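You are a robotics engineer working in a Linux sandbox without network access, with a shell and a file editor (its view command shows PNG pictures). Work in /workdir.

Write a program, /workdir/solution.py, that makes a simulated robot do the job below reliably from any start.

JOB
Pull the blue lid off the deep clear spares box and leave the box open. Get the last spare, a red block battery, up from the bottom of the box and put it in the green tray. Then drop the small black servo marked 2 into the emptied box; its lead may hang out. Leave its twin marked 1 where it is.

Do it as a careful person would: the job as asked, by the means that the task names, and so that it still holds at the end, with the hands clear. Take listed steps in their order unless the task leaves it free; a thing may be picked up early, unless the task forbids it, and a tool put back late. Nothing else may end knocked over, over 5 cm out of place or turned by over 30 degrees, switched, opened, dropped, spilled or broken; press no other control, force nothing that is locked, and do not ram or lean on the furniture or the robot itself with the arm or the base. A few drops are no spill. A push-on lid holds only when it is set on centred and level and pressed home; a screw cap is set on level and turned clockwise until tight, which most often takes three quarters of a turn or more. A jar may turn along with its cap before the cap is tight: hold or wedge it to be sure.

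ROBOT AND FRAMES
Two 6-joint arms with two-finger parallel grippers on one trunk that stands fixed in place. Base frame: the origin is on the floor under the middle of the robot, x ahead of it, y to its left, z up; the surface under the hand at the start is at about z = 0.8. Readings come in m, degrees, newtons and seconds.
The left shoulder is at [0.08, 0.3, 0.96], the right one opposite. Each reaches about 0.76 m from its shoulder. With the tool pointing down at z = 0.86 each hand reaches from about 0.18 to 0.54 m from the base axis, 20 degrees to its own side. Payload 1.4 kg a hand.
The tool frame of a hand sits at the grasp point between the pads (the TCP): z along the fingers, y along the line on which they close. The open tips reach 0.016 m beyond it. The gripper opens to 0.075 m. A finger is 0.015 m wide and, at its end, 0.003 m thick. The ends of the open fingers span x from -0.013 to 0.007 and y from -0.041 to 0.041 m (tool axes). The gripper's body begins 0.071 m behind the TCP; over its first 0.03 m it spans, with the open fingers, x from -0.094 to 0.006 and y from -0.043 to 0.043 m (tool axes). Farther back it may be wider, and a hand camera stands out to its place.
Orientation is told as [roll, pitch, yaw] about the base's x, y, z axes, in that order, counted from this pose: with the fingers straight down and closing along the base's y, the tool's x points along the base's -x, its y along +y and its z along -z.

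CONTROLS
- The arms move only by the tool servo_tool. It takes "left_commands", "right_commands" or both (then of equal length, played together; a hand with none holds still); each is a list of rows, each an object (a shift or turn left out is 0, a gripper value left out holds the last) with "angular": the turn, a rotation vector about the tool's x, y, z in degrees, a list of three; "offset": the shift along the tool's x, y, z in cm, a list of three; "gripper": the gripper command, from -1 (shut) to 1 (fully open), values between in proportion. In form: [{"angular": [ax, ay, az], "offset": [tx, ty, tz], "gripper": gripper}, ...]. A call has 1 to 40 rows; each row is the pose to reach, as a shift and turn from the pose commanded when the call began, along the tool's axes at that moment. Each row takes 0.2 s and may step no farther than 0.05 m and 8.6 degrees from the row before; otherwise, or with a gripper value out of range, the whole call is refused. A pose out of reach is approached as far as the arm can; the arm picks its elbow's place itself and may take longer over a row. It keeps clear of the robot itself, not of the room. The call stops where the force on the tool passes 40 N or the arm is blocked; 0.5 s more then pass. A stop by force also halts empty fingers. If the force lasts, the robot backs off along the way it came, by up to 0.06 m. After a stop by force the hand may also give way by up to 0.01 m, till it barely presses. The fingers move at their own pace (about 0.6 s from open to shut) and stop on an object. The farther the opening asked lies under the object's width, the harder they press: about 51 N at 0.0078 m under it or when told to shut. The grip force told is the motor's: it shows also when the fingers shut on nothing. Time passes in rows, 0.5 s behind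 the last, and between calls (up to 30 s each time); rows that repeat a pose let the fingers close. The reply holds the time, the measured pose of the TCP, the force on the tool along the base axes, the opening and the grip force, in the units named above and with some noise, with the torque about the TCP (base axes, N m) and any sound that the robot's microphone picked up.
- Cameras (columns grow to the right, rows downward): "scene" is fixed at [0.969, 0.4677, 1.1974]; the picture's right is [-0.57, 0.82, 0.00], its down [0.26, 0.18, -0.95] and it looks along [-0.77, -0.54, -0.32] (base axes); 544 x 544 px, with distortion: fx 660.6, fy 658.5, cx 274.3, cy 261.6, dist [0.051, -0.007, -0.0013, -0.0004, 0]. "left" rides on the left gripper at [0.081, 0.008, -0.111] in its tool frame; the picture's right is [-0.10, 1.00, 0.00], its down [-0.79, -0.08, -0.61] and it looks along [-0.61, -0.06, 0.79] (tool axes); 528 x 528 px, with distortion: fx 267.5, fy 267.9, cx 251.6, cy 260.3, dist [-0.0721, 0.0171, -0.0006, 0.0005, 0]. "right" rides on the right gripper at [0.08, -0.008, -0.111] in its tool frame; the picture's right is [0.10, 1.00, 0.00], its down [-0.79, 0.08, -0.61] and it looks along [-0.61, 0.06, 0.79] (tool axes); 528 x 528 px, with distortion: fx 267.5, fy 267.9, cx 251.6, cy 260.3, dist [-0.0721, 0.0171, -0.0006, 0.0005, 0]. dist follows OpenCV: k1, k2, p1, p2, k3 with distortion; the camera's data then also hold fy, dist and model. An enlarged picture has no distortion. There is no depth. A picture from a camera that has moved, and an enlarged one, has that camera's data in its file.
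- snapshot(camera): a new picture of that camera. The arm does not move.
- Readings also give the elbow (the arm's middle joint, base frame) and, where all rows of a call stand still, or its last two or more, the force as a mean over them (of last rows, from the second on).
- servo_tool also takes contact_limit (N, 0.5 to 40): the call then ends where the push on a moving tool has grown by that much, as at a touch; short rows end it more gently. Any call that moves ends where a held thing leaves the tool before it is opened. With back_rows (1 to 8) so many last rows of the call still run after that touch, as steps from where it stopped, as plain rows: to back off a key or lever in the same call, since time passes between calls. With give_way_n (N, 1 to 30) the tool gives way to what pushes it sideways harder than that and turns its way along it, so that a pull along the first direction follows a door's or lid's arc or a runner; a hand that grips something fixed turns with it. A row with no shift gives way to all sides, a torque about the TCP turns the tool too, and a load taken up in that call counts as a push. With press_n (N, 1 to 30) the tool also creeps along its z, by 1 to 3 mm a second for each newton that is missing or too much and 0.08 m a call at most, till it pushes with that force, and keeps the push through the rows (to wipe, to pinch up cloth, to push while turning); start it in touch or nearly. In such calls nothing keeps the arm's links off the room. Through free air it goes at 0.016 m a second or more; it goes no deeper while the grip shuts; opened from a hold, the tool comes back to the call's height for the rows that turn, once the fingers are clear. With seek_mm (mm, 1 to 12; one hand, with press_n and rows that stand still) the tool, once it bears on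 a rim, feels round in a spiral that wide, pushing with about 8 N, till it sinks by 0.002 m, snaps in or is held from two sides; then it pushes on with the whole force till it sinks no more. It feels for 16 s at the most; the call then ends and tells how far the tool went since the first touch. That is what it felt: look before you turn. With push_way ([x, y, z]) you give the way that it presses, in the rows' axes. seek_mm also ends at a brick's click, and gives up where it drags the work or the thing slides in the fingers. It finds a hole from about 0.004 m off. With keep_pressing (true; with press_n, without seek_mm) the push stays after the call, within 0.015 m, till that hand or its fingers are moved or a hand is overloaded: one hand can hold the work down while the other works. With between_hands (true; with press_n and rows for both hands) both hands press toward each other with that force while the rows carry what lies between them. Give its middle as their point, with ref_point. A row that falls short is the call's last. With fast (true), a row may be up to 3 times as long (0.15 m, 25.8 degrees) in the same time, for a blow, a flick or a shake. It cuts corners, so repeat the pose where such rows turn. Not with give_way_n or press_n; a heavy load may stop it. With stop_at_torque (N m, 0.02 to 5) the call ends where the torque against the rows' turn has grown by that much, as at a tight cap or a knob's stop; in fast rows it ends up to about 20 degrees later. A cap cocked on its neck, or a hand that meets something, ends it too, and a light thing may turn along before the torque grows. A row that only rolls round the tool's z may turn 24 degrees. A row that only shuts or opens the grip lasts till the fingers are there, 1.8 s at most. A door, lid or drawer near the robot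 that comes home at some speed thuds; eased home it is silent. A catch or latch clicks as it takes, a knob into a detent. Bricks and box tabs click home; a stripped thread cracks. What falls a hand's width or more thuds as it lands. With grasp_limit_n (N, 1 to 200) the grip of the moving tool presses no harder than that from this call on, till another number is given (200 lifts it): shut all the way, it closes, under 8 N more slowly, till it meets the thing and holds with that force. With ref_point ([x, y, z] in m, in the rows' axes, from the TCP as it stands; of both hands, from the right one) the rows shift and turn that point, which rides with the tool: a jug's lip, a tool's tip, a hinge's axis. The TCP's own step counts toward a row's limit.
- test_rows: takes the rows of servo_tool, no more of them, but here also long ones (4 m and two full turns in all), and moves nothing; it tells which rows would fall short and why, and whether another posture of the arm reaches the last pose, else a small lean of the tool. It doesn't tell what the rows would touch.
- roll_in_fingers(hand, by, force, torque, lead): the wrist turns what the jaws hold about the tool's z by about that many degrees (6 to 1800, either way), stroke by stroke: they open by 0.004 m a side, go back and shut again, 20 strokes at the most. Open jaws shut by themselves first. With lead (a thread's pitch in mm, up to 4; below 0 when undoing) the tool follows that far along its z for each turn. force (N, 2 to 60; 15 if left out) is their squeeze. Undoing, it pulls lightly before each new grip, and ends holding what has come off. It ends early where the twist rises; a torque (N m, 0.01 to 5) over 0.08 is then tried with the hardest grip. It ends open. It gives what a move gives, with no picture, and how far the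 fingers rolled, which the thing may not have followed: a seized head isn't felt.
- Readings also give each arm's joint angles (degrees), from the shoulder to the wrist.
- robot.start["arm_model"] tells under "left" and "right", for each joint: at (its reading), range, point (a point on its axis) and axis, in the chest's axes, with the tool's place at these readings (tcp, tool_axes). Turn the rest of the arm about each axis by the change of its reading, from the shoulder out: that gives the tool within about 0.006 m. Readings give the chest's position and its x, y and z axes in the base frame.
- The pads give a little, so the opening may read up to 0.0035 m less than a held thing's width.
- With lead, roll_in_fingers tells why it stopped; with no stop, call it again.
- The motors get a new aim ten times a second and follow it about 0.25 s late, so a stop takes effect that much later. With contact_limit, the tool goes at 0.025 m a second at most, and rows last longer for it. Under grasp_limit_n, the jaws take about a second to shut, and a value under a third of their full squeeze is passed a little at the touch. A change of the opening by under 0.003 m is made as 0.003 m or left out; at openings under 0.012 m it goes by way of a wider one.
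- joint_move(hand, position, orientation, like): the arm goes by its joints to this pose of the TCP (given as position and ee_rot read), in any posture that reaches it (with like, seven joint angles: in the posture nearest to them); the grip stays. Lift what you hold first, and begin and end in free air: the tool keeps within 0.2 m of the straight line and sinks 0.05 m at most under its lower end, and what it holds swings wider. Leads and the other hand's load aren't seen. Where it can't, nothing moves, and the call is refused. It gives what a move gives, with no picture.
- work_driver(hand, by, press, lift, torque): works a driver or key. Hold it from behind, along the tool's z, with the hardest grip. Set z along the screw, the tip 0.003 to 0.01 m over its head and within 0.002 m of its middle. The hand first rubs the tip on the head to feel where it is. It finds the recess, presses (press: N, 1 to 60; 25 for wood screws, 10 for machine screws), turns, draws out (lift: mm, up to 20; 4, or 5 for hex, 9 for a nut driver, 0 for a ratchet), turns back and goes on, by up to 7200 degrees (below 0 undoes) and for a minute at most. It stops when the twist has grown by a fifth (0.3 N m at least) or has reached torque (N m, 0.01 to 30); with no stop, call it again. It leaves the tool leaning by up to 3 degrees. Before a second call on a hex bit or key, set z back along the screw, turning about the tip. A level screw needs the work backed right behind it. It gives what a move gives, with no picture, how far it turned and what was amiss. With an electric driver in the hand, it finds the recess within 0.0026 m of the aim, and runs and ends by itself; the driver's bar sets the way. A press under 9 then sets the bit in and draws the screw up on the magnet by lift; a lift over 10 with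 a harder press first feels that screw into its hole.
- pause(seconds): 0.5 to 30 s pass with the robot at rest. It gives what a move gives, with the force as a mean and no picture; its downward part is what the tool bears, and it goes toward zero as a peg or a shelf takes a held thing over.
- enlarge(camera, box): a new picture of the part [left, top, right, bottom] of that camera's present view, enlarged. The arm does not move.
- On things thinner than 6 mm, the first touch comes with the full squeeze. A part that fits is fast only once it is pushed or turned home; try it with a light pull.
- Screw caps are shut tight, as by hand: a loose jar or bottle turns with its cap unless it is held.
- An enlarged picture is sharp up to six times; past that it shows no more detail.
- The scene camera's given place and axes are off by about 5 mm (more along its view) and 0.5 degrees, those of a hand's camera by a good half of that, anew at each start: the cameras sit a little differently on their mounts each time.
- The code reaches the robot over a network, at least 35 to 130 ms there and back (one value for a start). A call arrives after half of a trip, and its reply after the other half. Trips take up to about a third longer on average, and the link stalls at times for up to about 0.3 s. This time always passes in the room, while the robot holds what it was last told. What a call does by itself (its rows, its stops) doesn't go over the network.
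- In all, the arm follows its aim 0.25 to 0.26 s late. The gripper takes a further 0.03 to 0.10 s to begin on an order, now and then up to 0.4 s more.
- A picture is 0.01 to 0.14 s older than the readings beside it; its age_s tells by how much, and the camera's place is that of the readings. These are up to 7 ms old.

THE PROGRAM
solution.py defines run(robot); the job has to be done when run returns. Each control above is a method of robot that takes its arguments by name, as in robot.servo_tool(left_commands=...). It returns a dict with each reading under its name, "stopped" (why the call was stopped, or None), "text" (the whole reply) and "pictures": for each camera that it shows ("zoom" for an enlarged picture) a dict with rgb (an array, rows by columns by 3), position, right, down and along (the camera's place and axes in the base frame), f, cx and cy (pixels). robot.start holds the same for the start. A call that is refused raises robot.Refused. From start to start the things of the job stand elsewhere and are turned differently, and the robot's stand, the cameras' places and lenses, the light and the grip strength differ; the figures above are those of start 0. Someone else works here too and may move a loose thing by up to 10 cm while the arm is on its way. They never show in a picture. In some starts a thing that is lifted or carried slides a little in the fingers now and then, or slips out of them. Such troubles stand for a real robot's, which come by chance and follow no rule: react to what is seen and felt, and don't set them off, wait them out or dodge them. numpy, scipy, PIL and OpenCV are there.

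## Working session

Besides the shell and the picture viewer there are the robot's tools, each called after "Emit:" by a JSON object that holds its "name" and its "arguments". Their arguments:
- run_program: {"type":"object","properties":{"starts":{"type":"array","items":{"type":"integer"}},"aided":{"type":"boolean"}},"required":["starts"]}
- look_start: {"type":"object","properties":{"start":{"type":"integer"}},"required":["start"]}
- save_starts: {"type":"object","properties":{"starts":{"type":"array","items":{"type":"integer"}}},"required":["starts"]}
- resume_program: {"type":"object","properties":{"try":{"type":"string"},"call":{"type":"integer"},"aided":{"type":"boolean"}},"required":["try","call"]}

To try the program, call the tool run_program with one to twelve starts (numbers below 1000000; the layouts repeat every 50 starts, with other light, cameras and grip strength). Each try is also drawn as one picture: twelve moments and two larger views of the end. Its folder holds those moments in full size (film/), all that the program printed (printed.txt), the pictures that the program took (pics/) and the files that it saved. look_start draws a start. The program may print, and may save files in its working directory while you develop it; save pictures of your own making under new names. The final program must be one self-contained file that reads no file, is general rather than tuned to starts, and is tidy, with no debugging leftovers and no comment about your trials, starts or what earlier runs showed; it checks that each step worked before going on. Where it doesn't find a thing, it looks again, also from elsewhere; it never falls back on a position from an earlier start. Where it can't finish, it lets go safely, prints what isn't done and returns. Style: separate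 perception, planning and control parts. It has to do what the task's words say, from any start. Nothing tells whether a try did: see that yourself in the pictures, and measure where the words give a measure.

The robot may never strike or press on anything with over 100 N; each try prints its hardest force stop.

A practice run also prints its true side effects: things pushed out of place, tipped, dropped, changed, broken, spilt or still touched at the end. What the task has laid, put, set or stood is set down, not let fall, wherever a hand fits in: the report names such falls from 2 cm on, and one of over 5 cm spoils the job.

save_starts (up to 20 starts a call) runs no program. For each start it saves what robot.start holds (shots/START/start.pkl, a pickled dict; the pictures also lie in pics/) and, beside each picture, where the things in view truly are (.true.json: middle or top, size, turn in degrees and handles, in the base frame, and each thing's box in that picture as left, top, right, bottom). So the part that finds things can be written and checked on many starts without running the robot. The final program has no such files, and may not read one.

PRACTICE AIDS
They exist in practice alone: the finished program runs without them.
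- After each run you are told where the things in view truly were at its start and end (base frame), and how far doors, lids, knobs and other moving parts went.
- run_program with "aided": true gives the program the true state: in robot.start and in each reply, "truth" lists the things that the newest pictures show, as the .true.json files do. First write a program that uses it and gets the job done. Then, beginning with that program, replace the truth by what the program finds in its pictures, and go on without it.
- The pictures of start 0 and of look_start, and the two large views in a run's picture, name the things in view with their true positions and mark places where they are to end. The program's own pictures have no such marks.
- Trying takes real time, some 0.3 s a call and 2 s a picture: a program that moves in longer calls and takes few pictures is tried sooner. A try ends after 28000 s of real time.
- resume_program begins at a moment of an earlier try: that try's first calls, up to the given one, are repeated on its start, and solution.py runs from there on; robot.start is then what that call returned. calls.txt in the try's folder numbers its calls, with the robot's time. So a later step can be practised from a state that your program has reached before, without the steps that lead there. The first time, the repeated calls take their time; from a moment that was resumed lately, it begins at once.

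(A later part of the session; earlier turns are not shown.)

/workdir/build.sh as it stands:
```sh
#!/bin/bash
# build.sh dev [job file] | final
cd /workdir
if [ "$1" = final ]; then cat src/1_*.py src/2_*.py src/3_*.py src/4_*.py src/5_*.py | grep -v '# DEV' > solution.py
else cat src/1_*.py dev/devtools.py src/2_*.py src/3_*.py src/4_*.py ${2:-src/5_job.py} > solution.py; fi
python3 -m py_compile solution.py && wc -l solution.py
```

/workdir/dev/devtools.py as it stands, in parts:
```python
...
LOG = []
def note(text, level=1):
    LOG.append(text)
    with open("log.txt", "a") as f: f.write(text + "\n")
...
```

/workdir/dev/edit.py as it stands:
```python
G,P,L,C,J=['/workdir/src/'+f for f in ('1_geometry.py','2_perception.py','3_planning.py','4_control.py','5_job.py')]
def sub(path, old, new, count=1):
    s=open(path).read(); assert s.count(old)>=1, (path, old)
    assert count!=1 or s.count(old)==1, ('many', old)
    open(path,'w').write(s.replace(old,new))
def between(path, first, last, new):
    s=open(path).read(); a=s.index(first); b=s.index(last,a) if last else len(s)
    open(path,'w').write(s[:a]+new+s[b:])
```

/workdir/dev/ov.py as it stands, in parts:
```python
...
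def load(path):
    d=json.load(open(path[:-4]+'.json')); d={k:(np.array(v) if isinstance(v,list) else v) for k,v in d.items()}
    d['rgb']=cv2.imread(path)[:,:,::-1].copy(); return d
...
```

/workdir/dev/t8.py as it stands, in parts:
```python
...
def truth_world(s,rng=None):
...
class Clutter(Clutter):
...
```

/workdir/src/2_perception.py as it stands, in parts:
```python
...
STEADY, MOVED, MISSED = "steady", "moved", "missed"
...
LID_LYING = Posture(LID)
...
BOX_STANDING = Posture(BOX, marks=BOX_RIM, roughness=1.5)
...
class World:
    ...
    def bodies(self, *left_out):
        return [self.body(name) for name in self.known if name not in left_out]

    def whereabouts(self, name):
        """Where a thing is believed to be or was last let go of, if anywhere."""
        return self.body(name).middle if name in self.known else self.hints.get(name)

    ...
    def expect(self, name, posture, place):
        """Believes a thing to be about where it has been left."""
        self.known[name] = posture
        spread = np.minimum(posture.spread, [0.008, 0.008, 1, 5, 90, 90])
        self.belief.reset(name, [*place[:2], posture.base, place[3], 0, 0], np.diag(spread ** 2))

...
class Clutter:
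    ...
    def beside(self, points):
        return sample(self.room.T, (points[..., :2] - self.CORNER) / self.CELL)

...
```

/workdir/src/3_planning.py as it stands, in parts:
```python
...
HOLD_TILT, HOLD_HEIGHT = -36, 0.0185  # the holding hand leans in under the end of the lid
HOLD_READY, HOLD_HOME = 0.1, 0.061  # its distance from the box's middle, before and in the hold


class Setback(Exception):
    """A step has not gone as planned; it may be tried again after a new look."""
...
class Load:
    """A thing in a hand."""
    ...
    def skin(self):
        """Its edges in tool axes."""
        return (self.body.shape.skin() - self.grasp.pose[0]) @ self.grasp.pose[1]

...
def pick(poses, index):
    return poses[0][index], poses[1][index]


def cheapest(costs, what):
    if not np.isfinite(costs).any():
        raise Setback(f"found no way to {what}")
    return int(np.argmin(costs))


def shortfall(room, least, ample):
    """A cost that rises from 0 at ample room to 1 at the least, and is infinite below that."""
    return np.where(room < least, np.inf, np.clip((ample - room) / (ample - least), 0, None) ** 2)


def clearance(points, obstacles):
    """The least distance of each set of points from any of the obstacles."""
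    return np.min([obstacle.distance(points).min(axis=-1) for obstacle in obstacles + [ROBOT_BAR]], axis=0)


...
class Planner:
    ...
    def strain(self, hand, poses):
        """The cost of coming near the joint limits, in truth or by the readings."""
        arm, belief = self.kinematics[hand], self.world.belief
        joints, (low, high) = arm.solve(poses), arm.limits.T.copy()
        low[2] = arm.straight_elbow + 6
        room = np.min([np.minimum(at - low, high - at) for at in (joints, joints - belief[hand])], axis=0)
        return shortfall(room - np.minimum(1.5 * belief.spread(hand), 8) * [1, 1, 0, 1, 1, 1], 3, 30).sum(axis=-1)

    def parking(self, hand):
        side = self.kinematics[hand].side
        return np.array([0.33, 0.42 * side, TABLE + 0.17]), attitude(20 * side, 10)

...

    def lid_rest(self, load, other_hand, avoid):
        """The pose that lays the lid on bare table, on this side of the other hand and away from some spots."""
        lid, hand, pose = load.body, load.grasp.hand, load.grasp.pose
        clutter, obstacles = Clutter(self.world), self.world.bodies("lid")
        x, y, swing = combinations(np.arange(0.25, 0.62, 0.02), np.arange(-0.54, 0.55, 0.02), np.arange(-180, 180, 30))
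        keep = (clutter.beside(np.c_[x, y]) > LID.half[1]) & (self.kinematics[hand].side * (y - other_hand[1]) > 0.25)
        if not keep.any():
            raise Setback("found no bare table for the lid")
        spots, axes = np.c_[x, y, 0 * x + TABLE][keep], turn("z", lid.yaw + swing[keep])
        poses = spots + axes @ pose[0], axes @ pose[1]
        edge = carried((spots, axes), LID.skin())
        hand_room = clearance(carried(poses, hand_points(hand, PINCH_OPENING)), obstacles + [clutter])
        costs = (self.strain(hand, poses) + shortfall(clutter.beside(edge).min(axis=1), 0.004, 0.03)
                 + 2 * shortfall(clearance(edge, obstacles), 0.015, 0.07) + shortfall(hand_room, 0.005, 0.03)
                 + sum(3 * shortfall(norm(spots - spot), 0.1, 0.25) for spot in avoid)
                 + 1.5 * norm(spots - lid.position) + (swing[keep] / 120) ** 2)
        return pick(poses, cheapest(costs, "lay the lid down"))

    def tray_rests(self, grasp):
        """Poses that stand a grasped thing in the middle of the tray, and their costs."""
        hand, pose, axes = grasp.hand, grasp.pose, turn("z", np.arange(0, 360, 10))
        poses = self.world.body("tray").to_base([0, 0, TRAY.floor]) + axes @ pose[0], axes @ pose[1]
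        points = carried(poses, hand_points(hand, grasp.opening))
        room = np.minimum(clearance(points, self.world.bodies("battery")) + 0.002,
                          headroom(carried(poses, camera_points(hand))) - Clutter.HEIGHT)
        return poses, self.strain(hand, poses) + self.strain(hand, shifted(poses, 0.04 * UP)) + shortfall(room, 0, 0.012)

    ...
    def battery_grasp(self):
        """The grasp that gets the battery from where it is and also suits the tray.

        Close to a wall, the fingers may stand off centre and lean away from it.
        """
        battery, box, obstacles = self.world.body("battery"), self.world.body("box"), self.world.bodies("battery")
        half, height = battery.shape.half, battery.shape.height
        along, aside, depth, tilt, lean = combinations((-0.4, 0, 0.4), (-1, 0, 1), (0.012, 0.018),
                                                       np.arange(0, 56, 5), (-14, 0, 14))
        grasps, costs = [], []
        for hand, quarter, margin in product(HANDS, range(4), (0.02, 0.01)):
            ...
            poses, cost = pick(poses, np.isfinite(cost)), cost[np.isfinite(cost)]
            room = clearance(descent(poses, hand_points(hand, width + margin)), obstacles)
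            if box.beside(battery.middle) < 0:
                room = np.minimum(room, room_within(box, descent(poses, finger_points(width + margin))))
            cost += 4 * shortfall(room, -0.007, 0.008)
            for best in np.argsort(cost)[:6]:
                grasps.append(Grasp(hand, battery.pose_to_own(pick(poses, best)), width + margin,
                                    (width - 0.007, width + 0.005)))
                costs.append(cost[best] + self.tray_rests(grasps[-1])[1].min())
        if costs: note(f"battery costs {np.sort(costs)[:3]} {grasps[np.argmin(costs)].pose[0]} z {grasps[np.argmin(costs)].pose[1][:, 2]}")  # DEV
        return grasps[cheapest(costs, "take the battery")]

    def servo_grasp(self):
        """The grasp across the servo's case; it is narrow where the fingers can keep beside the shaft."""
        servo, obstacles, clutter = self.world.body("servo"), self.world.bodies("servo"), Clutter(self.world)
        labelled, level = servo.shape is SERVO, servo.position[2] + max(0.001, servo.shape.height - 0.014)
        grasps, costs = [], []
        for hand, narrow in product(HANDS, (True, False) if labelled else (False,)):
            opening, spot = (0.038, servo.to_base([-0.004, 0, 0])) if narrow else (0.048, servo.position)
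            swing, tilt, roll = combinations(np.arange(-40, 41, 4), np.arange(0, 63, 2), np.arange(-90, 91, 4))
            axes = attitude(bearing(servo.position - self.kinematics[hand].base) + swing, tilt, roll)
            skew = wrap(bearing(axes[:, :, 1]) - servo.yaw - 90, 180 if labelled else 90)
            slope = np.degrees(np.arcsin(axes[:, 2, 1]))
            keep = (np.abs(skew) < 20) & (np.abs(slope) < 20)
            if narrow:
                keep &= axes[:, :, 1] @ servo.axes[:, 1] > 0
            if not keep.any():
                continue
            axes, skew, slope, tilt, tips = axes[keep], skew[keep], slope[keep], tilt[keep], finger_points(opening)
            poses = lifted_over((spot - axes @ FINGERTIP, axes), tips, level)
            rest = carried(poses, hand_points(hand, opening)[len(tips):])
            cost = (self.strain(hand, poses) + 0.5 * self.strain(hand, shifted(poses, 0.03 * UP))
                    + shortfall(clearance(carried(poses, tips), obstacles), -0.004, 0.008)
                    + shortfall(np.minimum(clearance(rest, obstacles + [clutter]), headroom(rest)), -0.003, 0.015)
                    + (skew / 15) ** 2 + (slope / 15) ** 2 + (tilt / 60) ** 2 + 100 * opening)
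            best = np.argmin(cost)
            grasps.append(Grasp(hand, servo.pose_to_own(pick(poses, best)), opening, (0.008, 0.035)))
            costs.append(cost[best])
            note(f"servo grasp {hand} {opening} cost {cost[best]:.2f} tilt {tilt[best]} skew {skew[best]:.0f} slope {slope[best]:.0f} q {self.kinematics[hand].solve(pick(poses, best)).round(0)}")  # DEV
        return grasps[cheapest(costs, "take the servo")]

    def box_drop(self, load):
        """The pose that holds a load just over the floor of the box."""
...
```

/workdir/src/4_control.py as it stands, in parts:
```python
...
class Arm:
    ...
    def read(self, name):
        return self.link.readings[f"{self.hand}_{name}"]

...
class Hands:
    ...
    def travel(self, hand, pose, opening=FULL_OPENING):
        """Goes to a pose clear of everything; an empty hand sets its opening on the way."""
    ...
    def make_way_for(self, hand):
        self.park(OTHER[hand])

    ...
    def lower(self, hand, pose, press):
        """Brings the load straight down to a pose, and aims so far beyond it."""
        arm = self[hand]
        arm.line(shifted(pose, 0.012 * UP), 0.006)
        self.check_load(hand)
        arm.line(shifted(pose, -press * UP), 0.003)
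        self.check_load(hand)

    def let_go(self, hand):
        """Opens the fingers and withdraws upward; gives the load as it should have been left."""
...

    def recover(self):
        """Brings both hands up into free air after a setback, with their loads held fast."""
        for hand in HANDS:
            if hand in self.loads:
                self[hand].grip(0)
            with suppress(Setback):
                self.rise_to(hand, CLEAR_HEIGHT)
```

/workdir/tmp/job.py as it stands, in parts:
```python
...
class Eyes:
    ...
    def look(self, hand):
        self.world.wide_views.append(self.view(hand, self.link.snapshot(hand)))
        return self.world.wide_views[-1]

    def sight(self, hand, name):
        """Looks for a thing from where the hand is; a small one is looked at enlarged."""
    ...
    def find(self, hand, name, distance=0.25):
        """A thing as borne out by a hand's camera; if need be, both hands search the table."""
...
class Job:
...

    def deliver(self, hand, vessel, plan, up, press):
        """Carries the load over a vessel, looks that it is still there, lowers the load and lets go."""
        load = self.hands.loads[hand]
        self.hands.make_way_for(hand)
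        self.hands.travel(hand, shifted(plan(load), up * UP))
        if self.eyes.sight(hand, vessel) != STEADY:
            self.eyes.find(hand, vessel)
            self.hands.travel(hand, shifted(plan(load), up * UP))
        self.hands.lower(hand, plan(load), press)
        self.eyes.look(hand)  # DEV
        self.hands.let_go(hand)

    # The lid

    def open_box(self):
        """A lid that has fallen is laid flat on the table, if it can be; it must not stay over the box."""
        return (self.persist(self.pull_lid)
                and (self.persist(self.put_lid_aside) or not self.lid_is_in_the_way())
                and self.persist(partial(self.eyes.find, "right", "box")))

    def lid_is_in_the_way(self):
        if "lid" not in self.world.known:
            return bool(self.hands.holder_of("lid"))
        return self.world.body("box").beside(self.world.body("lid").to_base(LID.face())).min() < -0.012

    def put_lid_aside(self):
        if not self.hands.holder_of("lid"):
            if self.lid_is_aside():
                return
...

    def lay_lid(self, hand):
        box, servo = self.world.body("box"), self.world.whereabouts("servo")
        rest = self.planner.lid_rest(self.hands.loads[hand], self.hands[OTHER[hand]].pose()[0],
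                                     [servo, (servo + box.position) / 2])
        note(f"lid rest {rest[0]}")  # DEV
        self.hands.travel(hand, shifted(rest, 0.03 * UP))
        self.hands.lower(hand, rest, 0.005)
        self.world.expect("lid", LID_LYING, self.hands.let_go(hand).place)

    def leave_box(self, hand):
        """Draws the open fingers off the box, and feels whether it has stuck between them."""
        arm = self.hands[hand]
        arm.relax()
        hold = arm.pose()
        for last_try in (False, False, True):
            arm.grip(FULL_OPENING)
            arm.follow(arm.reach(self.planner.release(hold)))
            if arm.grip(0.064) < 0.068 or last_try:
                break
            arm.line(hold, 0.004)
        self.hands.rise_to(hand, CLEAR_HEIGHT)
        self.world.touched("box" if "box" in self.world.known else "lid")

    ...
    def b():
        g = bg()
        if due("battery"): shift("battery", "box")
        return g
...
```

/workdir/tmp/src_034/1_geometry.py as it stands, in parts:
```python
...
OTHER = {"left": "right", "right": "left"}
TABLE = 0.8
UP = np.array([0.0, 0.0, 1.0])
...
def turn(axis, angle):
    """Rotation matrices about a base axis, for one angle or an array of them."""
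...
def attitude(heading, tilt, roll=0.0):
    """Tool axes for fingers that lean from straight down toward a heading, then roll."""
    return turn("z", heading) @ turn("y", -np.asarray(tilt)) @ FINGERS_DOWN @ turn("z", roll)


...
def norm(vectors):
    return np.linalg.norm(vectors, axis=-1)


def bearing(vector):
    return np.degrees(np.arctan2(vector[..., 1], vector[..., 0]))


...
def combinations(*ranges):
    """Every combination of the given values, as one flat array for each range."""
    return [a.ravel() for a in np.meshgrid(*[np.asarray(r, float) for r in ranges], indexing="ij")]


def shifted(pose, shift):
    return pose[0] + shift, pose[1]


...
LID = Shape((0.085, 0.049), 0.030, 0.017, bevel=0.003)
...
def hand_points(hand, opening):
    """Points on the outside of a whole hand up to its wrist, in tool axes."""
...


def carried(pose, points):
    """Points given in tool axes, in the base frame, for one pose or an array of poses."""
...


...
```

View /workdir/tmp/m.png

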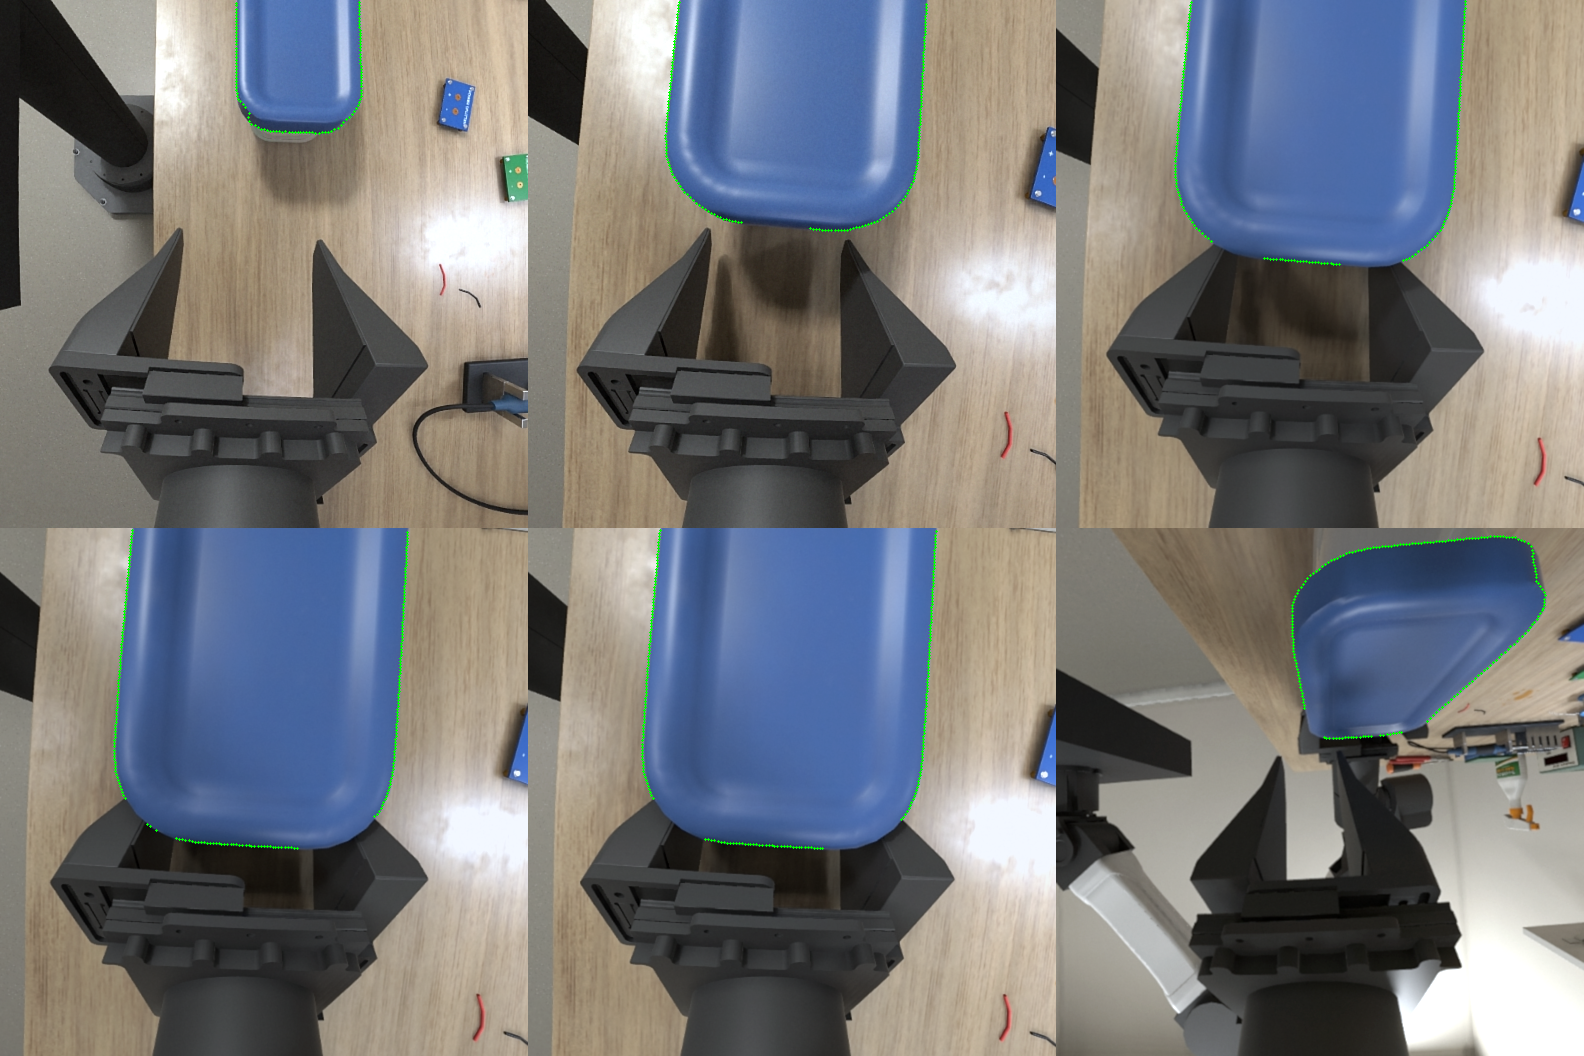

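```bash
cd /workdir && python3 - <<'E'
exec(open('dev/edit.py').read())
between(L,"    def lid_rest(self","    def tray_rests",'''    def table_rest(self, load, near, other_hand, avoid=()):
        """The pose that sets a load on bare table: near a spot, on this side of the other hand, away from others."""
        body, hand, pose = load.body, load.grasp.hand, load.grasp.pose
        clutter, obstacles = Clutter(self.world), self.world.bodies(load.name)
        x, y, swing = combinations(np.arange(0.25, 0.62, 0.02), np.arange(-0.54, 0.55, 0.02), np.arange(-180, 180, 30))
        keep = (clutter.beside(np.c_[x, y]) > LID.half[1]) & (self.kinematics[hand].side * (y - other_hand[1]) > 0.25)
        if not keep.any():
            raise Setback(f"found no bare table for the {load.name}")
        spots, axes = np.c_[x, y, 0 * x + TABLE][keep], turn("z", body.yaw + swing[keep])
        poses = spots + axes @ pose[0], axes @ pose[1]
        edge = carried((spots, axes), body.shape.skin())
        hand_room = clearance(carried(poses, hand_points(hand, load.grasp.opening)), obstacles + [clutter])
        costs = (self.strain(hand, poses) + shortfall(clutter.beside(edge).min(axis=1), 0.004, 0.03)
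                 + 2 * shortfall(clearance(edge, obstacles), 0.015, 0.07) + shortfall(hand_room, 0.002, 0.03)
                 + sum(3 * shortfall(norm(spots - spot), 0.1, 0.25) for spot in avoid)
                 + 1.5 * norm(spots - near) + (swing[keep] / 120) ** 2)
        return pick(poses, cheapest(costs, f"set the {load.name} down"))

''')
sub(L,'''        """The grasp that gets the battery from where it is and also suits the tray.
''','''        """The grasp that gets the battery from where it is and, if it can, also suits the tray.
''')
sub(L,"costs.append(cost[best] + self.tray_rests(grasps[-1])[1].min())","costs.append(cost[best] + min(self.tray_rests(grasps[-1])[1].min(), RELAY_COST))")
sub(L,'''            costs.append(cost[best])
''','''            over_box = self.world.body("box").middle, attitude(*combinations(np.arange(-90, 91, 15), (10, 30)))
            costs.append(cost[best] + RELAY_COST * np.isinf(self.strain(hand, over_box)).all())
''')
sub(L,'''HOLD_READY, HOLD_HOME = 0.1, 0.061  # its distance from the box's middle, before and in the hold
''','''HOLD_READY, HOLD_HOME = 0.1, 0.061  # its distance from the box's middle, before and in the hold
RELAY_COST = 20  # of a grasp after which the thing has to be set down and taken anew
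''')
between(J,"    def deliver(self","    # The lid",'''    def deliver(self, hand, vessel, plan, up, press):
        """Carries the load over a vessel, looks that it is still there, lowers the load and lets go."""
        self.hands.make_way_for(hand)
        self.hands.travel(hand, shifted(self.plan_or_relay(hand, vessel, plan), up * UP))
        if self.eyes.sight(hand, vessel) != STEADY:
            self.eyes.find(hand, vessel)
            self.hands.travel(hand, shifted(self.plan_or_relay(hand, vessel, plan), up * UP))
        self.hands.lower(hand, self.plan_or_relay(hand, vessel, plan), press)
        self.eyes.look(hand)  # DEV
        self.hands.let_go(hand)

    def plan_or_relay(self, hand, vessel, plan):
        """The pose in a vessel; if that is out of reach, the load is left on the table for a better grasp."""
        try:
            return plan(self.hands.loads[hand])
        except Setback:
            self.set_on_table(hand, np.array([0.45, 0, TABLE]))
            self.eyes.find(hand, vessel)
            raise

    def set_on_table(self, hand, near, avoid=()):
        rest = self.planner.table_rest(self.hands.loads[hand], near, self.hands[OTHER[hand]].pose()[0], avoid)
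        note(f"table rest {rest[0]}")  # DEV
        self.hands.travel(hand, shifted(rest, 0.03 * UP))
        self.hands.lower(hand, rest, 0.005)
        return self.hands.let_go(hand)

''')
between(J,"    def lay_lid(self, hand):","    def leave_box",'''    def lay_lid(self, hand):
        """Lays the lid down where it will not hinder the work with the servo."""
        box, servo = self.world.body("box").position, self.world.whereabouts("servo")
        lid = self.set_on_table(hand, self.hands.loads[hand].body.position, [servo, (servo + box) / 2])
        self.world.expect("lid", LID_LYING, lid.place)

''')
E
sed -i 's/shortfall(hand_room, 0.002, 0.03)/shortfall(hand_room, 0.0, 0.03)/' src/3_planning.py
cat src/5_job.py dev/j6.py > tmp/job.py; ./build.sh dev tmp/job.py; python3 dev/t8.py 2 5 9 | cut -c1-200
```

```text
1945 solution.py
2 r tilt 15 hd -0 op 0.046 [0.236 | left 0.038 cost 6.50 tilt 58.0 skew 3 slope 12 q [ 20.  77.  36.  10.  83. -19.] | cost 0.76 along -0.015 0.008 fall 0.016 heading -15.0 tilt 40.0 room 0.0104 0.8 3
5 r tilt 10 hd 90 op 0.038 [0.122 | right 0.038 cost 8.21 tilt 56.0 skew 16 slope 18 q [ 32.  77.  32.  23. 124.  49.] | cost 0.18 along 0.000 -0.008 fall 0.006 heading -15.0 tilt 15.0 room 0.0123 0.9
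9 r tilt 10 hd 90 op 0.038 [0.074 | left 0.038 cost 4.26 tilt 38.0 skew 2 slope 1 q [ 22.  65.  48.  30.  82. -13.] | cost 0.42 along -0.015 0.008 fall 0.006 heading 0.0 tilt 30.0 room 0.0100 1.0 3.4s
```

```bash
cd /workdir && python3 - <<'E'
exec(open('dev/edit.py').read())
between(L,"    def table_rest(self","    def tray_rests",'''    def table_rest(self, load, other_hand, dislike):
        """The pose that sets a load on bare table, on this side of the other hand; spots cost their dislike."""
        body, hand, pose = load.body, load.grasp.hand, load.grasp.pose
        clutter, obstacles = Clutter(self.world), self.world.bodies(load.name)
        x, y, swing = combinations(np.arange(0.25, 0.62, 0.02), np.arange(-0.54, 0.55, 0.02), np.arange(-180, 180, 30))
        keep = ((clutter.beside(np.c_[x, y]) > max(body.shape.half[1], 0.03))
                & (self.kinematics[hand].side * (y - other_hand[1]) > 0.25))
        if not keep.any():
            raise Setback(f"found no bare table for the {load.name}")
        spots, axes = np.c_[x, y, 0 * x + TABLE][keep], turn("z", body.yaw + swing[keep])
        poses = spots + axes @ pose[0], axes @ pose[1]
        edge = carried((spots, axes), body.shape.skin())
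        hand_room = clearance(carried(poses, hand_points(hand, load.grasp.opening)), obstacles + [clutter])
        costs = (self.strain(hand, poses) + shortfall(clutter.beside(edge).min(axis=1), 0.004, 0.03)
                 + 2 * shortfall(clearance(edge, obstacles), 0.015, 0.07) + shortfall(hand_room, 0.005, 0.03)
                 + dislike(spots) + (swing[keep] / 120) ** 2)
        note(f"table rest {spots[np.argmin(costs)]}")  # DEV
        return pick(poses, cheapest(costs, f"set the {load.name} down"))

    def lid_rest(self, load, other_hand):
        """Where the lid will not hinder the work with the servo."""
        servo = self.world.whereabouts("servo")
        on_the_way = (servo + self.world.body("box").position) / 2
        return self.table_rest(load, other_hand, lambda spots: 1.5 * norm(spots - load.body.position) + sum(
            3 * shortfall(norm(spots - spot), 0.1, 0.25) for spot in (servo, on_the_way)))

    def relay_rest(self, load, other_hand):
        """Where the other hand can take a load over."""
        return self.table_rest(load, other_hand, partial(self.reach_cost, OTHER[load.grasp.hand]))

''')
sub(L,'''    def parking(self, hand):''','''    def reach_cost(self, hand, spots):
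        """The strain of working at some spots, with the fingers leaning a little away from the robot."""
        heading = bearing(spots - self.kinematics[hand].base)
        return self.strain(hand, (spots + 0.02 * UP, attitude(heading, 30)))

    def parking(self, hand):''')
sub(L,'''            over_box = self.world.body("box").middle, attitude(*combinations(np.arange(-90, 91, 15), (10, 30)))
            costs.append(cost[best] + RELAY_COST * np.isinf(self.strain(hand, over_box)).all())
''','''            costs.append(cost[best] + RELAY_COST * np.isinf(self.reach_cost(hand, self.world.body("box").position)))
''')
between(J,"    def plan_or_relay(self","    # The lid",'''    def plan_or_relay(self, hand, vessel, plan):
        """The pose in a vessel; if that is out of reach, the load is left on the table for a better grasp."""
        try:
            return plan(self.hands.loads[hand])
        except Setback:
            self.hands.set_on_table(hand, self.planner.relay_rest)
            self.eyes.find(OTHER[hand], vessel)
            raise

''')
between(J,"    def lay_lid(self, hand):","    def leave_box",'''    def lay_lid(self, hand):
        self.world.expect("lid", LID_LYING, self.hands.set_on_table(hand, self.planner.lid_rest).place)

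''')
sub(C,'''    def recover(self):''','''    def set_on_table(self, hand, plan):
        rest = plan(self.loads[hand], self[OTHER[hand]].pose()[0])
        self.travel(hand, shifted(rest, 0.03 * UP))
        self.lower(hand, rest, 0.005)
        return self.let_go(hand)

    def recover(self):''')
E
cat > dev/t15.py <<'E'
exec(open('/workdir/dev/t8.py').read().split("if __name__")[0])
S,T,W,P=truth_world(41)
for x in np.arange(0.28,0.6,0.05): print(f'{x:.2f}',P.reach_cost('left',np.array([[x,y,.8] for y in np.arange(0.1,-0.36,-0.05)])).round(1))
E
python3 dev/t15.py
cat src/5_job.py dev/j6.py > tmp/job.py; ./build.sh dev tmp/job.py
```

```text
0.28 [ 0.  0.  0.  0.  0.  0.  0.  0. inf inf]
0.33 [ 0.  0.  0.  0.  0.  0.  0. inf inf inf]
0.38 [0.  0.  0.  0.  0.  0.  0.1 inf inf inf]
0.43 [ 0.  0.  0.  0.  0.  0. inf inf inf inf]
0.48 [ 0.  0.  0.  0.  0. inf inf inf inf inf]
0.53 [ 0.  0.  0.  0. inf inf inf inf inf inf]
0.58 [0.  0.  0.2 inf inf inf inf inf inf inf]
1957 solution.py
```

```bash
cd /workdir && cat > dev/t15.py <<'E'
exec(open('/workdir/dev/t8.py').read().split("if __name__")[0])
S,T,W,P=truth_world(41)
W.known.pop('battery'); g=P.servo_grasp(); sv=W.body('servo'); print(g.hand)
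for n in ('servo','tray'): W.known.pop(n)
for x in np.arange(0.33,0.56,0.05):
    row=''
    for y in np.arange(-0.1,-0.33,-0.025):
        W.expect('box',BOX_STANDING,[x,y,0,-90,0,0]); b=W.body('box')
        try: P.box_drop(Load('servo',sv,g)); c=LOG[-1].split()[3]
        except Setback: c='inf'
        f=[np.isfinite(P.strain('left',(b.position+0.02*UP,attitude(bearing(b.position-P.kinematics['left'].base),t)))) for t in (30,40,50)]
        row+=f"{c:>6}/{sum(f)}"
    print(f'{x:.2f}',row)
E
python3 dev/t15.py
```

```text
left
0.33   0.18/3  0.18/3  0.23/3  0.35/3  0.62/3  0.86/3  1.07/2  1.51/2  2.36/1  2.74/1
0.38   0.18/3  0.19/3  0.33/3  0.62/3  0.85/3  1.25/2  1.57/2  2.43/1  3.07/1   inf/0
0.43   0.22/3  0.34/3  0.67/3  0.89/3  1.48/2  1.80/2  2.73/1  3.64/1   inf/0   inf/0
0.48   0.40/3  0.80/3  1.27/2  1.66/2  2.61/1  3.24/1   inf/0   inf/0   inf/0   inf/0
0.53   0.98/2  1.60/2  2.60/1  3.24/1   inf/1   inf/0   inf/0   inf/0   inf/0   inf/0
```

```bash
cd /workdir && python3 - <<'E'
exec(open('dev/edit.py').read())
between(L,"    def reach_cost(self","    def parking",'''    def reach_cost(self, hand, spots, tilt=25):
        """The strain of working at some spots, with the fingers leaning away from the shoulder."""
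        return self.strain(hand, (spots + 0.02 * UP, attitude(bearing(spots - self.kinematics[hand].base), tilt)))

''')
sub(L,'''            costs.append(cost[best] + RELAY_COST * np.isinf(self.reach_cost(hand, self.world.body("box").position)))
''','''            to_box = self.reach_cost(hand, self.world.body("box").position, 50)
            costs.append(cost[best] + RELAY_COST * np.isinf(to_box))
''')
E
cat src/5_job.py dev/j6.py > tmp/job.py; ./build.sh dev tmp/job.py
```

```text
1957 solution.py
```

Emit:
{"name": "run_program", "arguments": {"starts": [38,39,40,43,44], "aided": true}}

```text
start 38: the program ran to its end; ended at 366 s after 207 calls; force stops 0; side effects: none; picture: runs/037_start38/film.png
truly, at the start (base frame, m): spares box middle [0.48, -0.15, 0.83], turned -90.0 degrees; block battery middle [0.48, -0.18, 0.828], turned -90.0 degrees; passed parts tray top [0.454, 0.115, 0.803], turned -143.0 degrees; number two micro servo middle [0.735, 0.048, 0.806], turned -39.0 degrees; lid middle [0.48, -0.15, 0.859], turned -90.0 degrees; passed parts tray middle [0.454, 0.115, 0.811], turned -143.0 degrees; brass standoff middle [0.647, 0.333, 0.802], turned -50.0 degrees; wire offcut middle [0.65, -0.361, 0.801], turned -80.0 degrees; small nylon gear middle [0.68, 0.27, 0.804], turned -90.0 degrees; splitter board middle [0.665, -0.175, 0.804], turned -102.0 degrees; power bank middle [0.661, 0.087, 0.807], turned -84.0 degrees; splitter board middle [0.74, -0.25, 0.804], turned -82.0 degrees; cable tie middle [0.666, -0.035, 0.802], turned 91.0 degrees; big speed controller middle [0.735, 0.129, 0.805], turned -63.0 degrees; battery pack middle [0.685, 0.55, 0.829], turned -80.0 degrees; motor wire middle [0.721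, 0.089, 0.803]
truly, at the end (base frame, m): spares box middle [0.479, -0.14, 0.83], turned -90.0 degrees; block battery middle [0.455, 0.117, 0.828], turned 180.0 degrees; passed parts tray top [0.454, 0.115, 0.803], turned -143.0 degrees; number two micro servo middle [0.474, -0.133, 0.814], turned -25.0 degrees; servo lead middle [0.454, -0.192, 0.845]; number two servo plug middle [0.439, -0.176, 0.806], turned 131.0 degrees; lid middle [0.604, 0.267, 0.808], turned -60.0 degrees; passed parts tray middle [0.454, 0.115, 0.811], turned -143.0 degrees; number two servo shaft middle [0.485, -0.122, 0.807], turned to 20.0 degrees (shut -90.0, open 90.0)
truly, parts that move: number two servo shaft turns from -90 (shut) to 90 (open) degrees: 20 at the start, 20 to 20 on the way, 20 at the end; big controller brake switch slides from 0 (shut) to 2 (open) mm: 0 at the start, 0 to 0 on the way, 0 at the end; number one servo shaft turns from -90 (shut) to 90 (open) degrees: -35 at the start, -35 to -35 on the way, -35 at the end
fake move ('lid',) [-0.066  0.004  0.   ]
Setback: the lid is no longer where it was.
fake move ('battery', 'box') [-0.047  0.044  0.   ]
Setback: the battery is no longer where it was.
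fake move ('tray',) [-0.023  0.037  0.   ]
Setback: found no way to reach into the tray.
fake move ('servo',) [-0.03  -0.065  0.   ]
Setback: the servo is no longer where it was.
fake move ('box',) [ 0.046 -0.054  0.   ]
The job is done.

start 39: the program ran to its end; ended at 707 s after 401 calls; force stops 0; side effects: none; picture: runs/037_start39/film.png
truly, at the start (base frame, m): spares box middle [0.43, -0.2, 0.83], turned -90.0 degrees; block battery middle [0.43, -0.23, 0.828], turned -90.0 degrees; passed parts tray top [0.405, 0.082, 0.803], turned 72.0 degrees; number two micro servo middle [0.685, -0.002, 0.806], turned -39.0 degrees; lid middle [0.43, -0.2, 0.859], turned -90.0 degrees; brass standoff middle [0.597, 0.283, 0.802], turned -50.0 degrees; passed parts tray middle [0.405, 0.082, 0.811], turned 72.0 degrees; servo holder middle [0.635, 0.36, 0.808], turned -90.0 degrees; small nylon gear middle [0.63, 0.22, 0.804], turned -90.0 degrees; battery pack middle [0.635, 0.5, 0.829], turned -80.0 degrees; splitter board middle [0.615, -0.225, 0.804], turned -102.0 degrees; battery pack middle [0.608, 0.558, 0.807], turned -104.0 degrees; power bank middle [0.611, 0.037, 0.807], turned -84.0 degrees; big speed controller middle [0.685, 0.079, 0.805], turned -63.0 degrees; cable tie middle [0.616, -0.085, 0.802], turned 91.0 degrees; capacitor wire middle [0.686, 0.056, 0.803]
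truly, at the end (base frame, m): spares box middle [0.426, -0.191, 0.83], turned -88.0 degrees; block battery middle [0.404, 0.081, 0.813], turned -121.0 degrees; passed parts tray top [0.405, 0.082, 0.803], turned 72.0 degrees; number two micro servo middle [0.414, -0.194, 0.813], turned 1.0 degrees; servo lead middle [0.437, -0.251, 0.831]; number two servo shaft middle [0.419, -0.178, 0.809], turned to 19.5 degrees (shut -90.0, open 90.0); lid middle [0.554, 0.229, 0.808], turned -59.0 degrees; number two servo plug middle [0.501, -0.212, 0.803], turned 6.0 degrees; brass standoff middle [0.597, 0.283, 0.802], turned -50.0 degrees; passed parts tray middle [0.405, 0.082, 0.811], turned 72.0 degrees; small nylon gear middle [0.63, 0.22, 0.804], turned -90.0 degrees; splitter board middle [0.617, -0.227, 0.804], turned -106.0 degrees; soldering iron middle [0.723, -0.53, 0.84], turned -90.0 degrees; splitter board middle [0.69, -0.3, 0.804], turned -82.0 degrees
truly, parts that move: pulse knob turns from 0 (shut) to 270 (open) degrees: 67.5 at the start, 67.5 to 67.5 on the way, 67.5 at the end; sweep button slides from 0 (shut) to 2 (open) mm: -0 at the start, -0 to -0 on the way, -0 at the end; centre button slides from 0 (shut) to 2 (open) mm: -0 at the start, -0 to -0 on the way, -0 at the end; number two servo shaft turns from -90 (shut) to 90 (open) degrees: 20 at the start, 19.5 to 20 on the way, 19.5 at the end; big controller brake switch slides from 0 (shut) to 2 (open) mm: 0 at the start, 0 to 0 on the way, 0 at the end; number one servo shaft turns from -90 (shut) to 90 (open) degrees: -35 at the start, -35 to -35 on the way, -35 at the end
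fake move ('lid',) [-0.033 -0.068  0.   ]
Setback: the lid is no longer where it was.
Setback: stopped in row 2 (right hand): the held thing left the tool; the commanded pose is now the measured one.
Setback: stopped in row 2 (right hand): the held thing left the tool; the commanded pose is now the measured one.
fake move ('battery', 'box') [-0.018  0.057  0.   ]
Setback: the battery is no longer where it was.
fake move ('tray',) [0.035 0.02  0.   ]
Setback: found no way to reach into the tray.
Setback: stopped in row 10 (left hand): the held thing left the tool; the commanded pose is now the measured one.
fake move ('servo',) [-0.    -0.083  0.   ]
Setback: the servo is no longer where it was.
fake move ('box',) [ 0.043 -0.074  0.   ]
Setback: found no way to reach into the box.
Setback: stopped in row 8 (right hand): the held thing left the tool; the commanded pose is now the measured one.
The job is done.

start 40: the program ran to its end; ended at 384 s after 208 calls; force stops 0; side effects: none; picture: runs/037_start40/film.png
truly, at the start (base frame, m): spares box middle [0.48, -0.15, 0.83], turned -90.0 degrees; block battery middle [0.48, -0.18, 0.828], turned -90.0 degrees; passed parts tray top [0.432, 0.134, 0.803], turned -124.0 degrees; number two micro servo middle [0.735, 0.048, 0.806], turned -39.0 degrees; lid middle [0.48, -0.15, 0.859], turned -90.0 degrees; passed parts tray middle [0.432, 0.134, 0.811], turned -124.0 degrees; small nylon gear middle [0.68, 0.27, 0.804], turned -90.0 degrees; splitter board middle [0.665, -0.175, 0.804], turned -102.0 degrees; power bank middle [0.661, 0.087, 0.807], turned -84.0 degrees; cable tie middle [0.666, -0.035, 0.802], turned 91.0 degrees; battery pack middle [0.685, 0.55, 0.829], turned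 -80.0 degrees; big speed controller middle [0.735, 0.129, 0.805], turned -63.0 degrees; motor wire middle [0.721, 0.089, 0.803]; motor wire middle [0.727, 0.091, 0.804]; capacitor wire middle [0.736, 0.106, 0.803]; battery pack middle [0.658, 0.608, 0.807], turned -104.0 degrees
truly, at the end (base frame, m): spares box middle [0.478, -0.14, 0.83], turned -90.0 degrees; block battery middle [0.431, 0.137, 0.828], turned -179.0 degrees; passed parts tray top [0.432, 0.134, 0.803], turned -124.0 degrees; number two micro servo middle [0.487, -0.123, 0.816], turned -29.0 degrees; servo lead middle [0.476, -0.171, 0.836]; lid middle [0.589, 0.257, 0.808], turned -60.0 degrees; passed parts tray middle [0.432, 0.134, 0.811], turned -124.0 degrees; number two servo plug middle [0.496, -0.121, 0.805], turned 32.0 degrees; number two servo shaft middle [0.499, -0.113, 0.81], turned to 20.0 degrees (shut -90.0, open 90.0); small nylon gear middle [0.68, 0.27, 0.804], turned -90.0 degrees; soldering iron middle [0.773, -0.48, 0.84], turned -90.0 degrees; splitter board middle [0.665, -0.175, 0.804], turned -102.0 degrees
truly, parts that move: number two servo shaft turns from -90 (shut) to 90 (open) degrees: 20 at the start, 20 to 20 on the way, 20 at the end; big controller brake switch slides from 0 (shut) to 2 (open) mm: 0 at the start, 0 to 0 on the way, 0 at the end; number one servo shaft turns from -90 (shut) to 90 (open) degrees: -35 at the start, -35 to -35 on the way, -35 at the end
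fake move ('lid',) [ 0.039 -0.034  0.   ]
Setback: found no way to hold the box and pinch its lid.
fake move ('battery', 'box') [-0.043  0.069  0.   ]
Setback: the battery is no longer where it was.
fake move ('tray',) [0.012 0.094 0.   ]
Setback: found no way to reach into the tray.
fake move ('servo',) [-0.031 -0.091  0.   ]
Setback: the servo is no longer where it was.
fake move ('box',) [0.015 0.027 0.   ]
The job is done.

start 43: the program ran to its end; ended at 336 s after 181 calls; force stops 0; side effects: none; picture: runs/037_start43/film.png
truly, at the start (base frame, m): spares box middle [0.43, -0.15, 0.83], turned -90.0 degrees; block battery middle [0.43, -0.18, 0.828], turned -90.0 degrees; passed parts tray top [0.409, 0.189, 0.803], turned 117.0 degrees; number two micro servo middle [0.685, 0.048, 0.806], turned -39.0 degrees; passed parts tray middle [0.409, 0.189, 0.811], turned 117.0 degrees; lid middle [0.43, -0.15, 0.859], turned -90.0 degrees; brass standoff middle [0.597, 0.333, 0.802], turned -50.0 degrees; wire offcut middle [0.6, -0.361, 0.801], turned -80.0 degrees; small nylon gear middle [0.63, 0.27, 0.804], turned -90.0 degrees; splitter board middle [0.615, -0.175, 0.804], turned -102.0 degrees; servo holder middle [0.635, 0.41, 0.808], turned -90.0 degrees; splitter board middle [0.69, -0.25, 0.804], turned -82.0 degrees; power bank middle [0.611, 0.087, 0.807], turned -84.0 degrees; cable tie middle [0.616, -0.035, 0.802], turned 91.0 degrees; soldering iron middle [0.723, -0.48, 0.84], turned -90.0 degrees; big speed controller middle [0.685, 0.129, 0.805], turned -63.0 degrees
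truly, at the end (base frame, m): spares box middle [0.428, -0.142, 0.83], turned -91.0 degrees; block battery middle [0.407, 0.19, 0.828], turned -87.0 degrees; number two micro servo middle [0.439, -0.122, 0.815], turned -23.0 degrees; servo lead middle [0.428, -0.174, 0.829]; passed parts tray middle [0.409, 0.189, 0.811], turned 117.0 degrees; lid middle [0.558, 0.283, 0.808], turned -60.0 degrees; number two servo plug middle [0.444, -0.12, 0.806], turned 41.0 degrees; number two servo shaft middle [0.449, -0.109, 0.811], turned to 20.0 degrees (shut -90.0, open 90.0); battery pack middle [0.635, 0.55, 0.829], turned -80.0 degrees; battery pack middle [0.608, 0.608, 0.807], turned -104.0 degrees; soldering iron middle [0.723, -0.48, 0.84], turned -90.0 degrees; splitter board middle [0.615, -0.175, 0.804], turned -102.0 degrees; splitter board middle [0.69, -0.25, 0.804], turned -82.0 degrees; iron cord middle [0.691, -0.582, 0.808]; iron stand middle [0.73, -0.48, 0.825], turned -90.0 degrees
truly, parts that move: number two servo shaft turns from -90 (shut) to 90 (open) degrees: 20 at the start, 20 to 20 on the way, 20 at the end; pulse knob turns from 0 (shut) to 270 (open) degrees: 67.5 at the start, 67.5 to 67.5 on the way, 67.5 at the end; big controller brake switch slides from 0 (shut) to 2 (open) mm: 0 at the start, 0 to 0 on the way, 0 at the end; number one servo shaft turns from -90 (shut) to 90 (open) degrees: -35 at the start, -35 to -35 on the way, -35 at the end
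fake move ('lid',) [0.024 0.033 0.   ]
Setback: the lid is no longer where it was.
fake move ('battery', 'box') [-0.065 -0.053  0.   ]
Setback: the battery is no longer where it was.
fake move ('tray',) [-0.012  0.056  0.   ]
fake move ('servo',) [-0.039 -0.012  0.   ]
Setback: the servo is no longer where it was.
fake move ('box',) [0.076 0.008 0.   ]
The job is done.

start 44: the program ran to its end; ended at 364 s after 200 calls; force stops 0; side effects: none; picture: runs/037_start44/film.png
truly, at the start (base frame, m): spares box middle [0.38, -0.15, 0.83], turned -90.0 degrees; block battery middle [0.38, -0.18, 0.828], turned -90.0 degrees; passed parts tray top [0.364, 0.232, 0.803], turned -51.0 degrees; number two micro servo middle [0.635, 0.048, 0.806], turned -39.0 degrees; passed parts tray middle [0.364, 0.232, 0.811], turned -51.0 degrees; lid middle [0.38, -0.15, 0.859], turned -90.0 degrees; brass standoff middle [0.547, 0.333, 0.802], turned -50.0 degrees; wire offcut middle [0.55, -0.361, 0.801], turned -80.0 degrees; small nylon gear middle [0.58, 0.27, 0.804], turned -90.0 degrees; splitter board middle [0.565, -0.175, 0.804], turned -102.0 degrees; servo holder middle [0.585, 0.41, 0.808], turned -90.0 degrees; splitter board middle [0.64, -0.25, 0.804], turned -82.0 degrees; power bank middle [0.561, 0.087, 0.807], turned -84.0 degrees; big speed controller middle [0.635, 0.129, 0.805], turned -63.0 degrees; soldering iron middle [0.673, -0.48, 0.84], turned -90.0 degrees; battery pack middle [0.585, 0.55, 0.829], turned -80.0 degrees
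truly, at the end (base frame, m): spares box middle [0.379, -0.139, 0.83], turned -90.0 degrees; block battery middle [0.362, 0.232, 0.828], turned -81.0 degrees; passed parts tray top [0.364, 0.232, 0.803], turned -51.0 degrees; number two micro servo middle [0.386, -0.14, 0.813], turned 2.0 degrees; lid middle [0.479, 0.379, 0.811], turned -60.0 degrees; passed parts tray middle [0.364, 0.232, 0.811], turned -51.0 degrees; servo lead middle [0.377, -0.199, 0.836]; number two servo plug middle [0.331, -0.17, 0.81], turned 170.0 degrees; servo holder middle [0.585, 0.41, 0.808], turned -90.0 degrees; battery pack middle [0.585, 0.55, 0.829], turned -80.0 degrees; battery pack middle [0.558, 0.608, 0.807], turned -104.0 degrees; number two servo shaft middle [0.391, -0.125, 0.808], turned to 20.0 degrees (shut -90.0, open 90.0); soldering iron middle [0.673, -0.48, 0.84], turned -90.0 degrees; splitter board middle [0.565, -0.175, 0.804], turned -102.0 degrees; iron cord middle [0.641, -0.582, 0.808]; splitter board middle [0.64, -0.25, 0.804], turned -82.0 degrees
truly, parts that move: sweep button slides from 0 (shut) to 2 (open) mm: -0 at the start, -0 to -0 on the way, -0 at the end; number two servo shaft turns from -90 (shut) to 90 (open) degrees: 20 at the start, 20 to 20 on the way, 20 at the end; centre button slides from 0 (shut) to 2 (open) mm: -0 at the start, -0 to -0 on the way, -0 at the end; tester power switch turns from 0 (shut) to 24 (open) degrees: -0 at the start, -0 to -0 on the way, -0 at the end; pulse knob turns from 0 (shut) to 270 (open) degrees: 67.5 at the start, 67.5 to 67.5 on the way, 67.5 at the end; big controller brake switch slides from 0 (shut) to 2 (open) mm: 0 at the start, 0 to 0 on the way, 0 at the end; number one servo shaft turns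 from -90 (shut) to 90 (open) degrees: -35 at the start, -35 to -35 on the way, -35 at the end
fake move ('lid',) [-0.029  0.053  0.   ]
Setback: the lid is no longer where it was.
fake move ('battery', 'box') [-0.086 -0.041  0.   ]
Setback: the battery is no longer where it was.
fake move ('tray',) [-0.035  0.031  0.   ]
fake move ('servo',) [-0.022 -0.095  0.   ]
Setback: the servo is no longer where it was.
fake move ('box',) [ 0.072 -0.068  0.   ]
The job is done.
```

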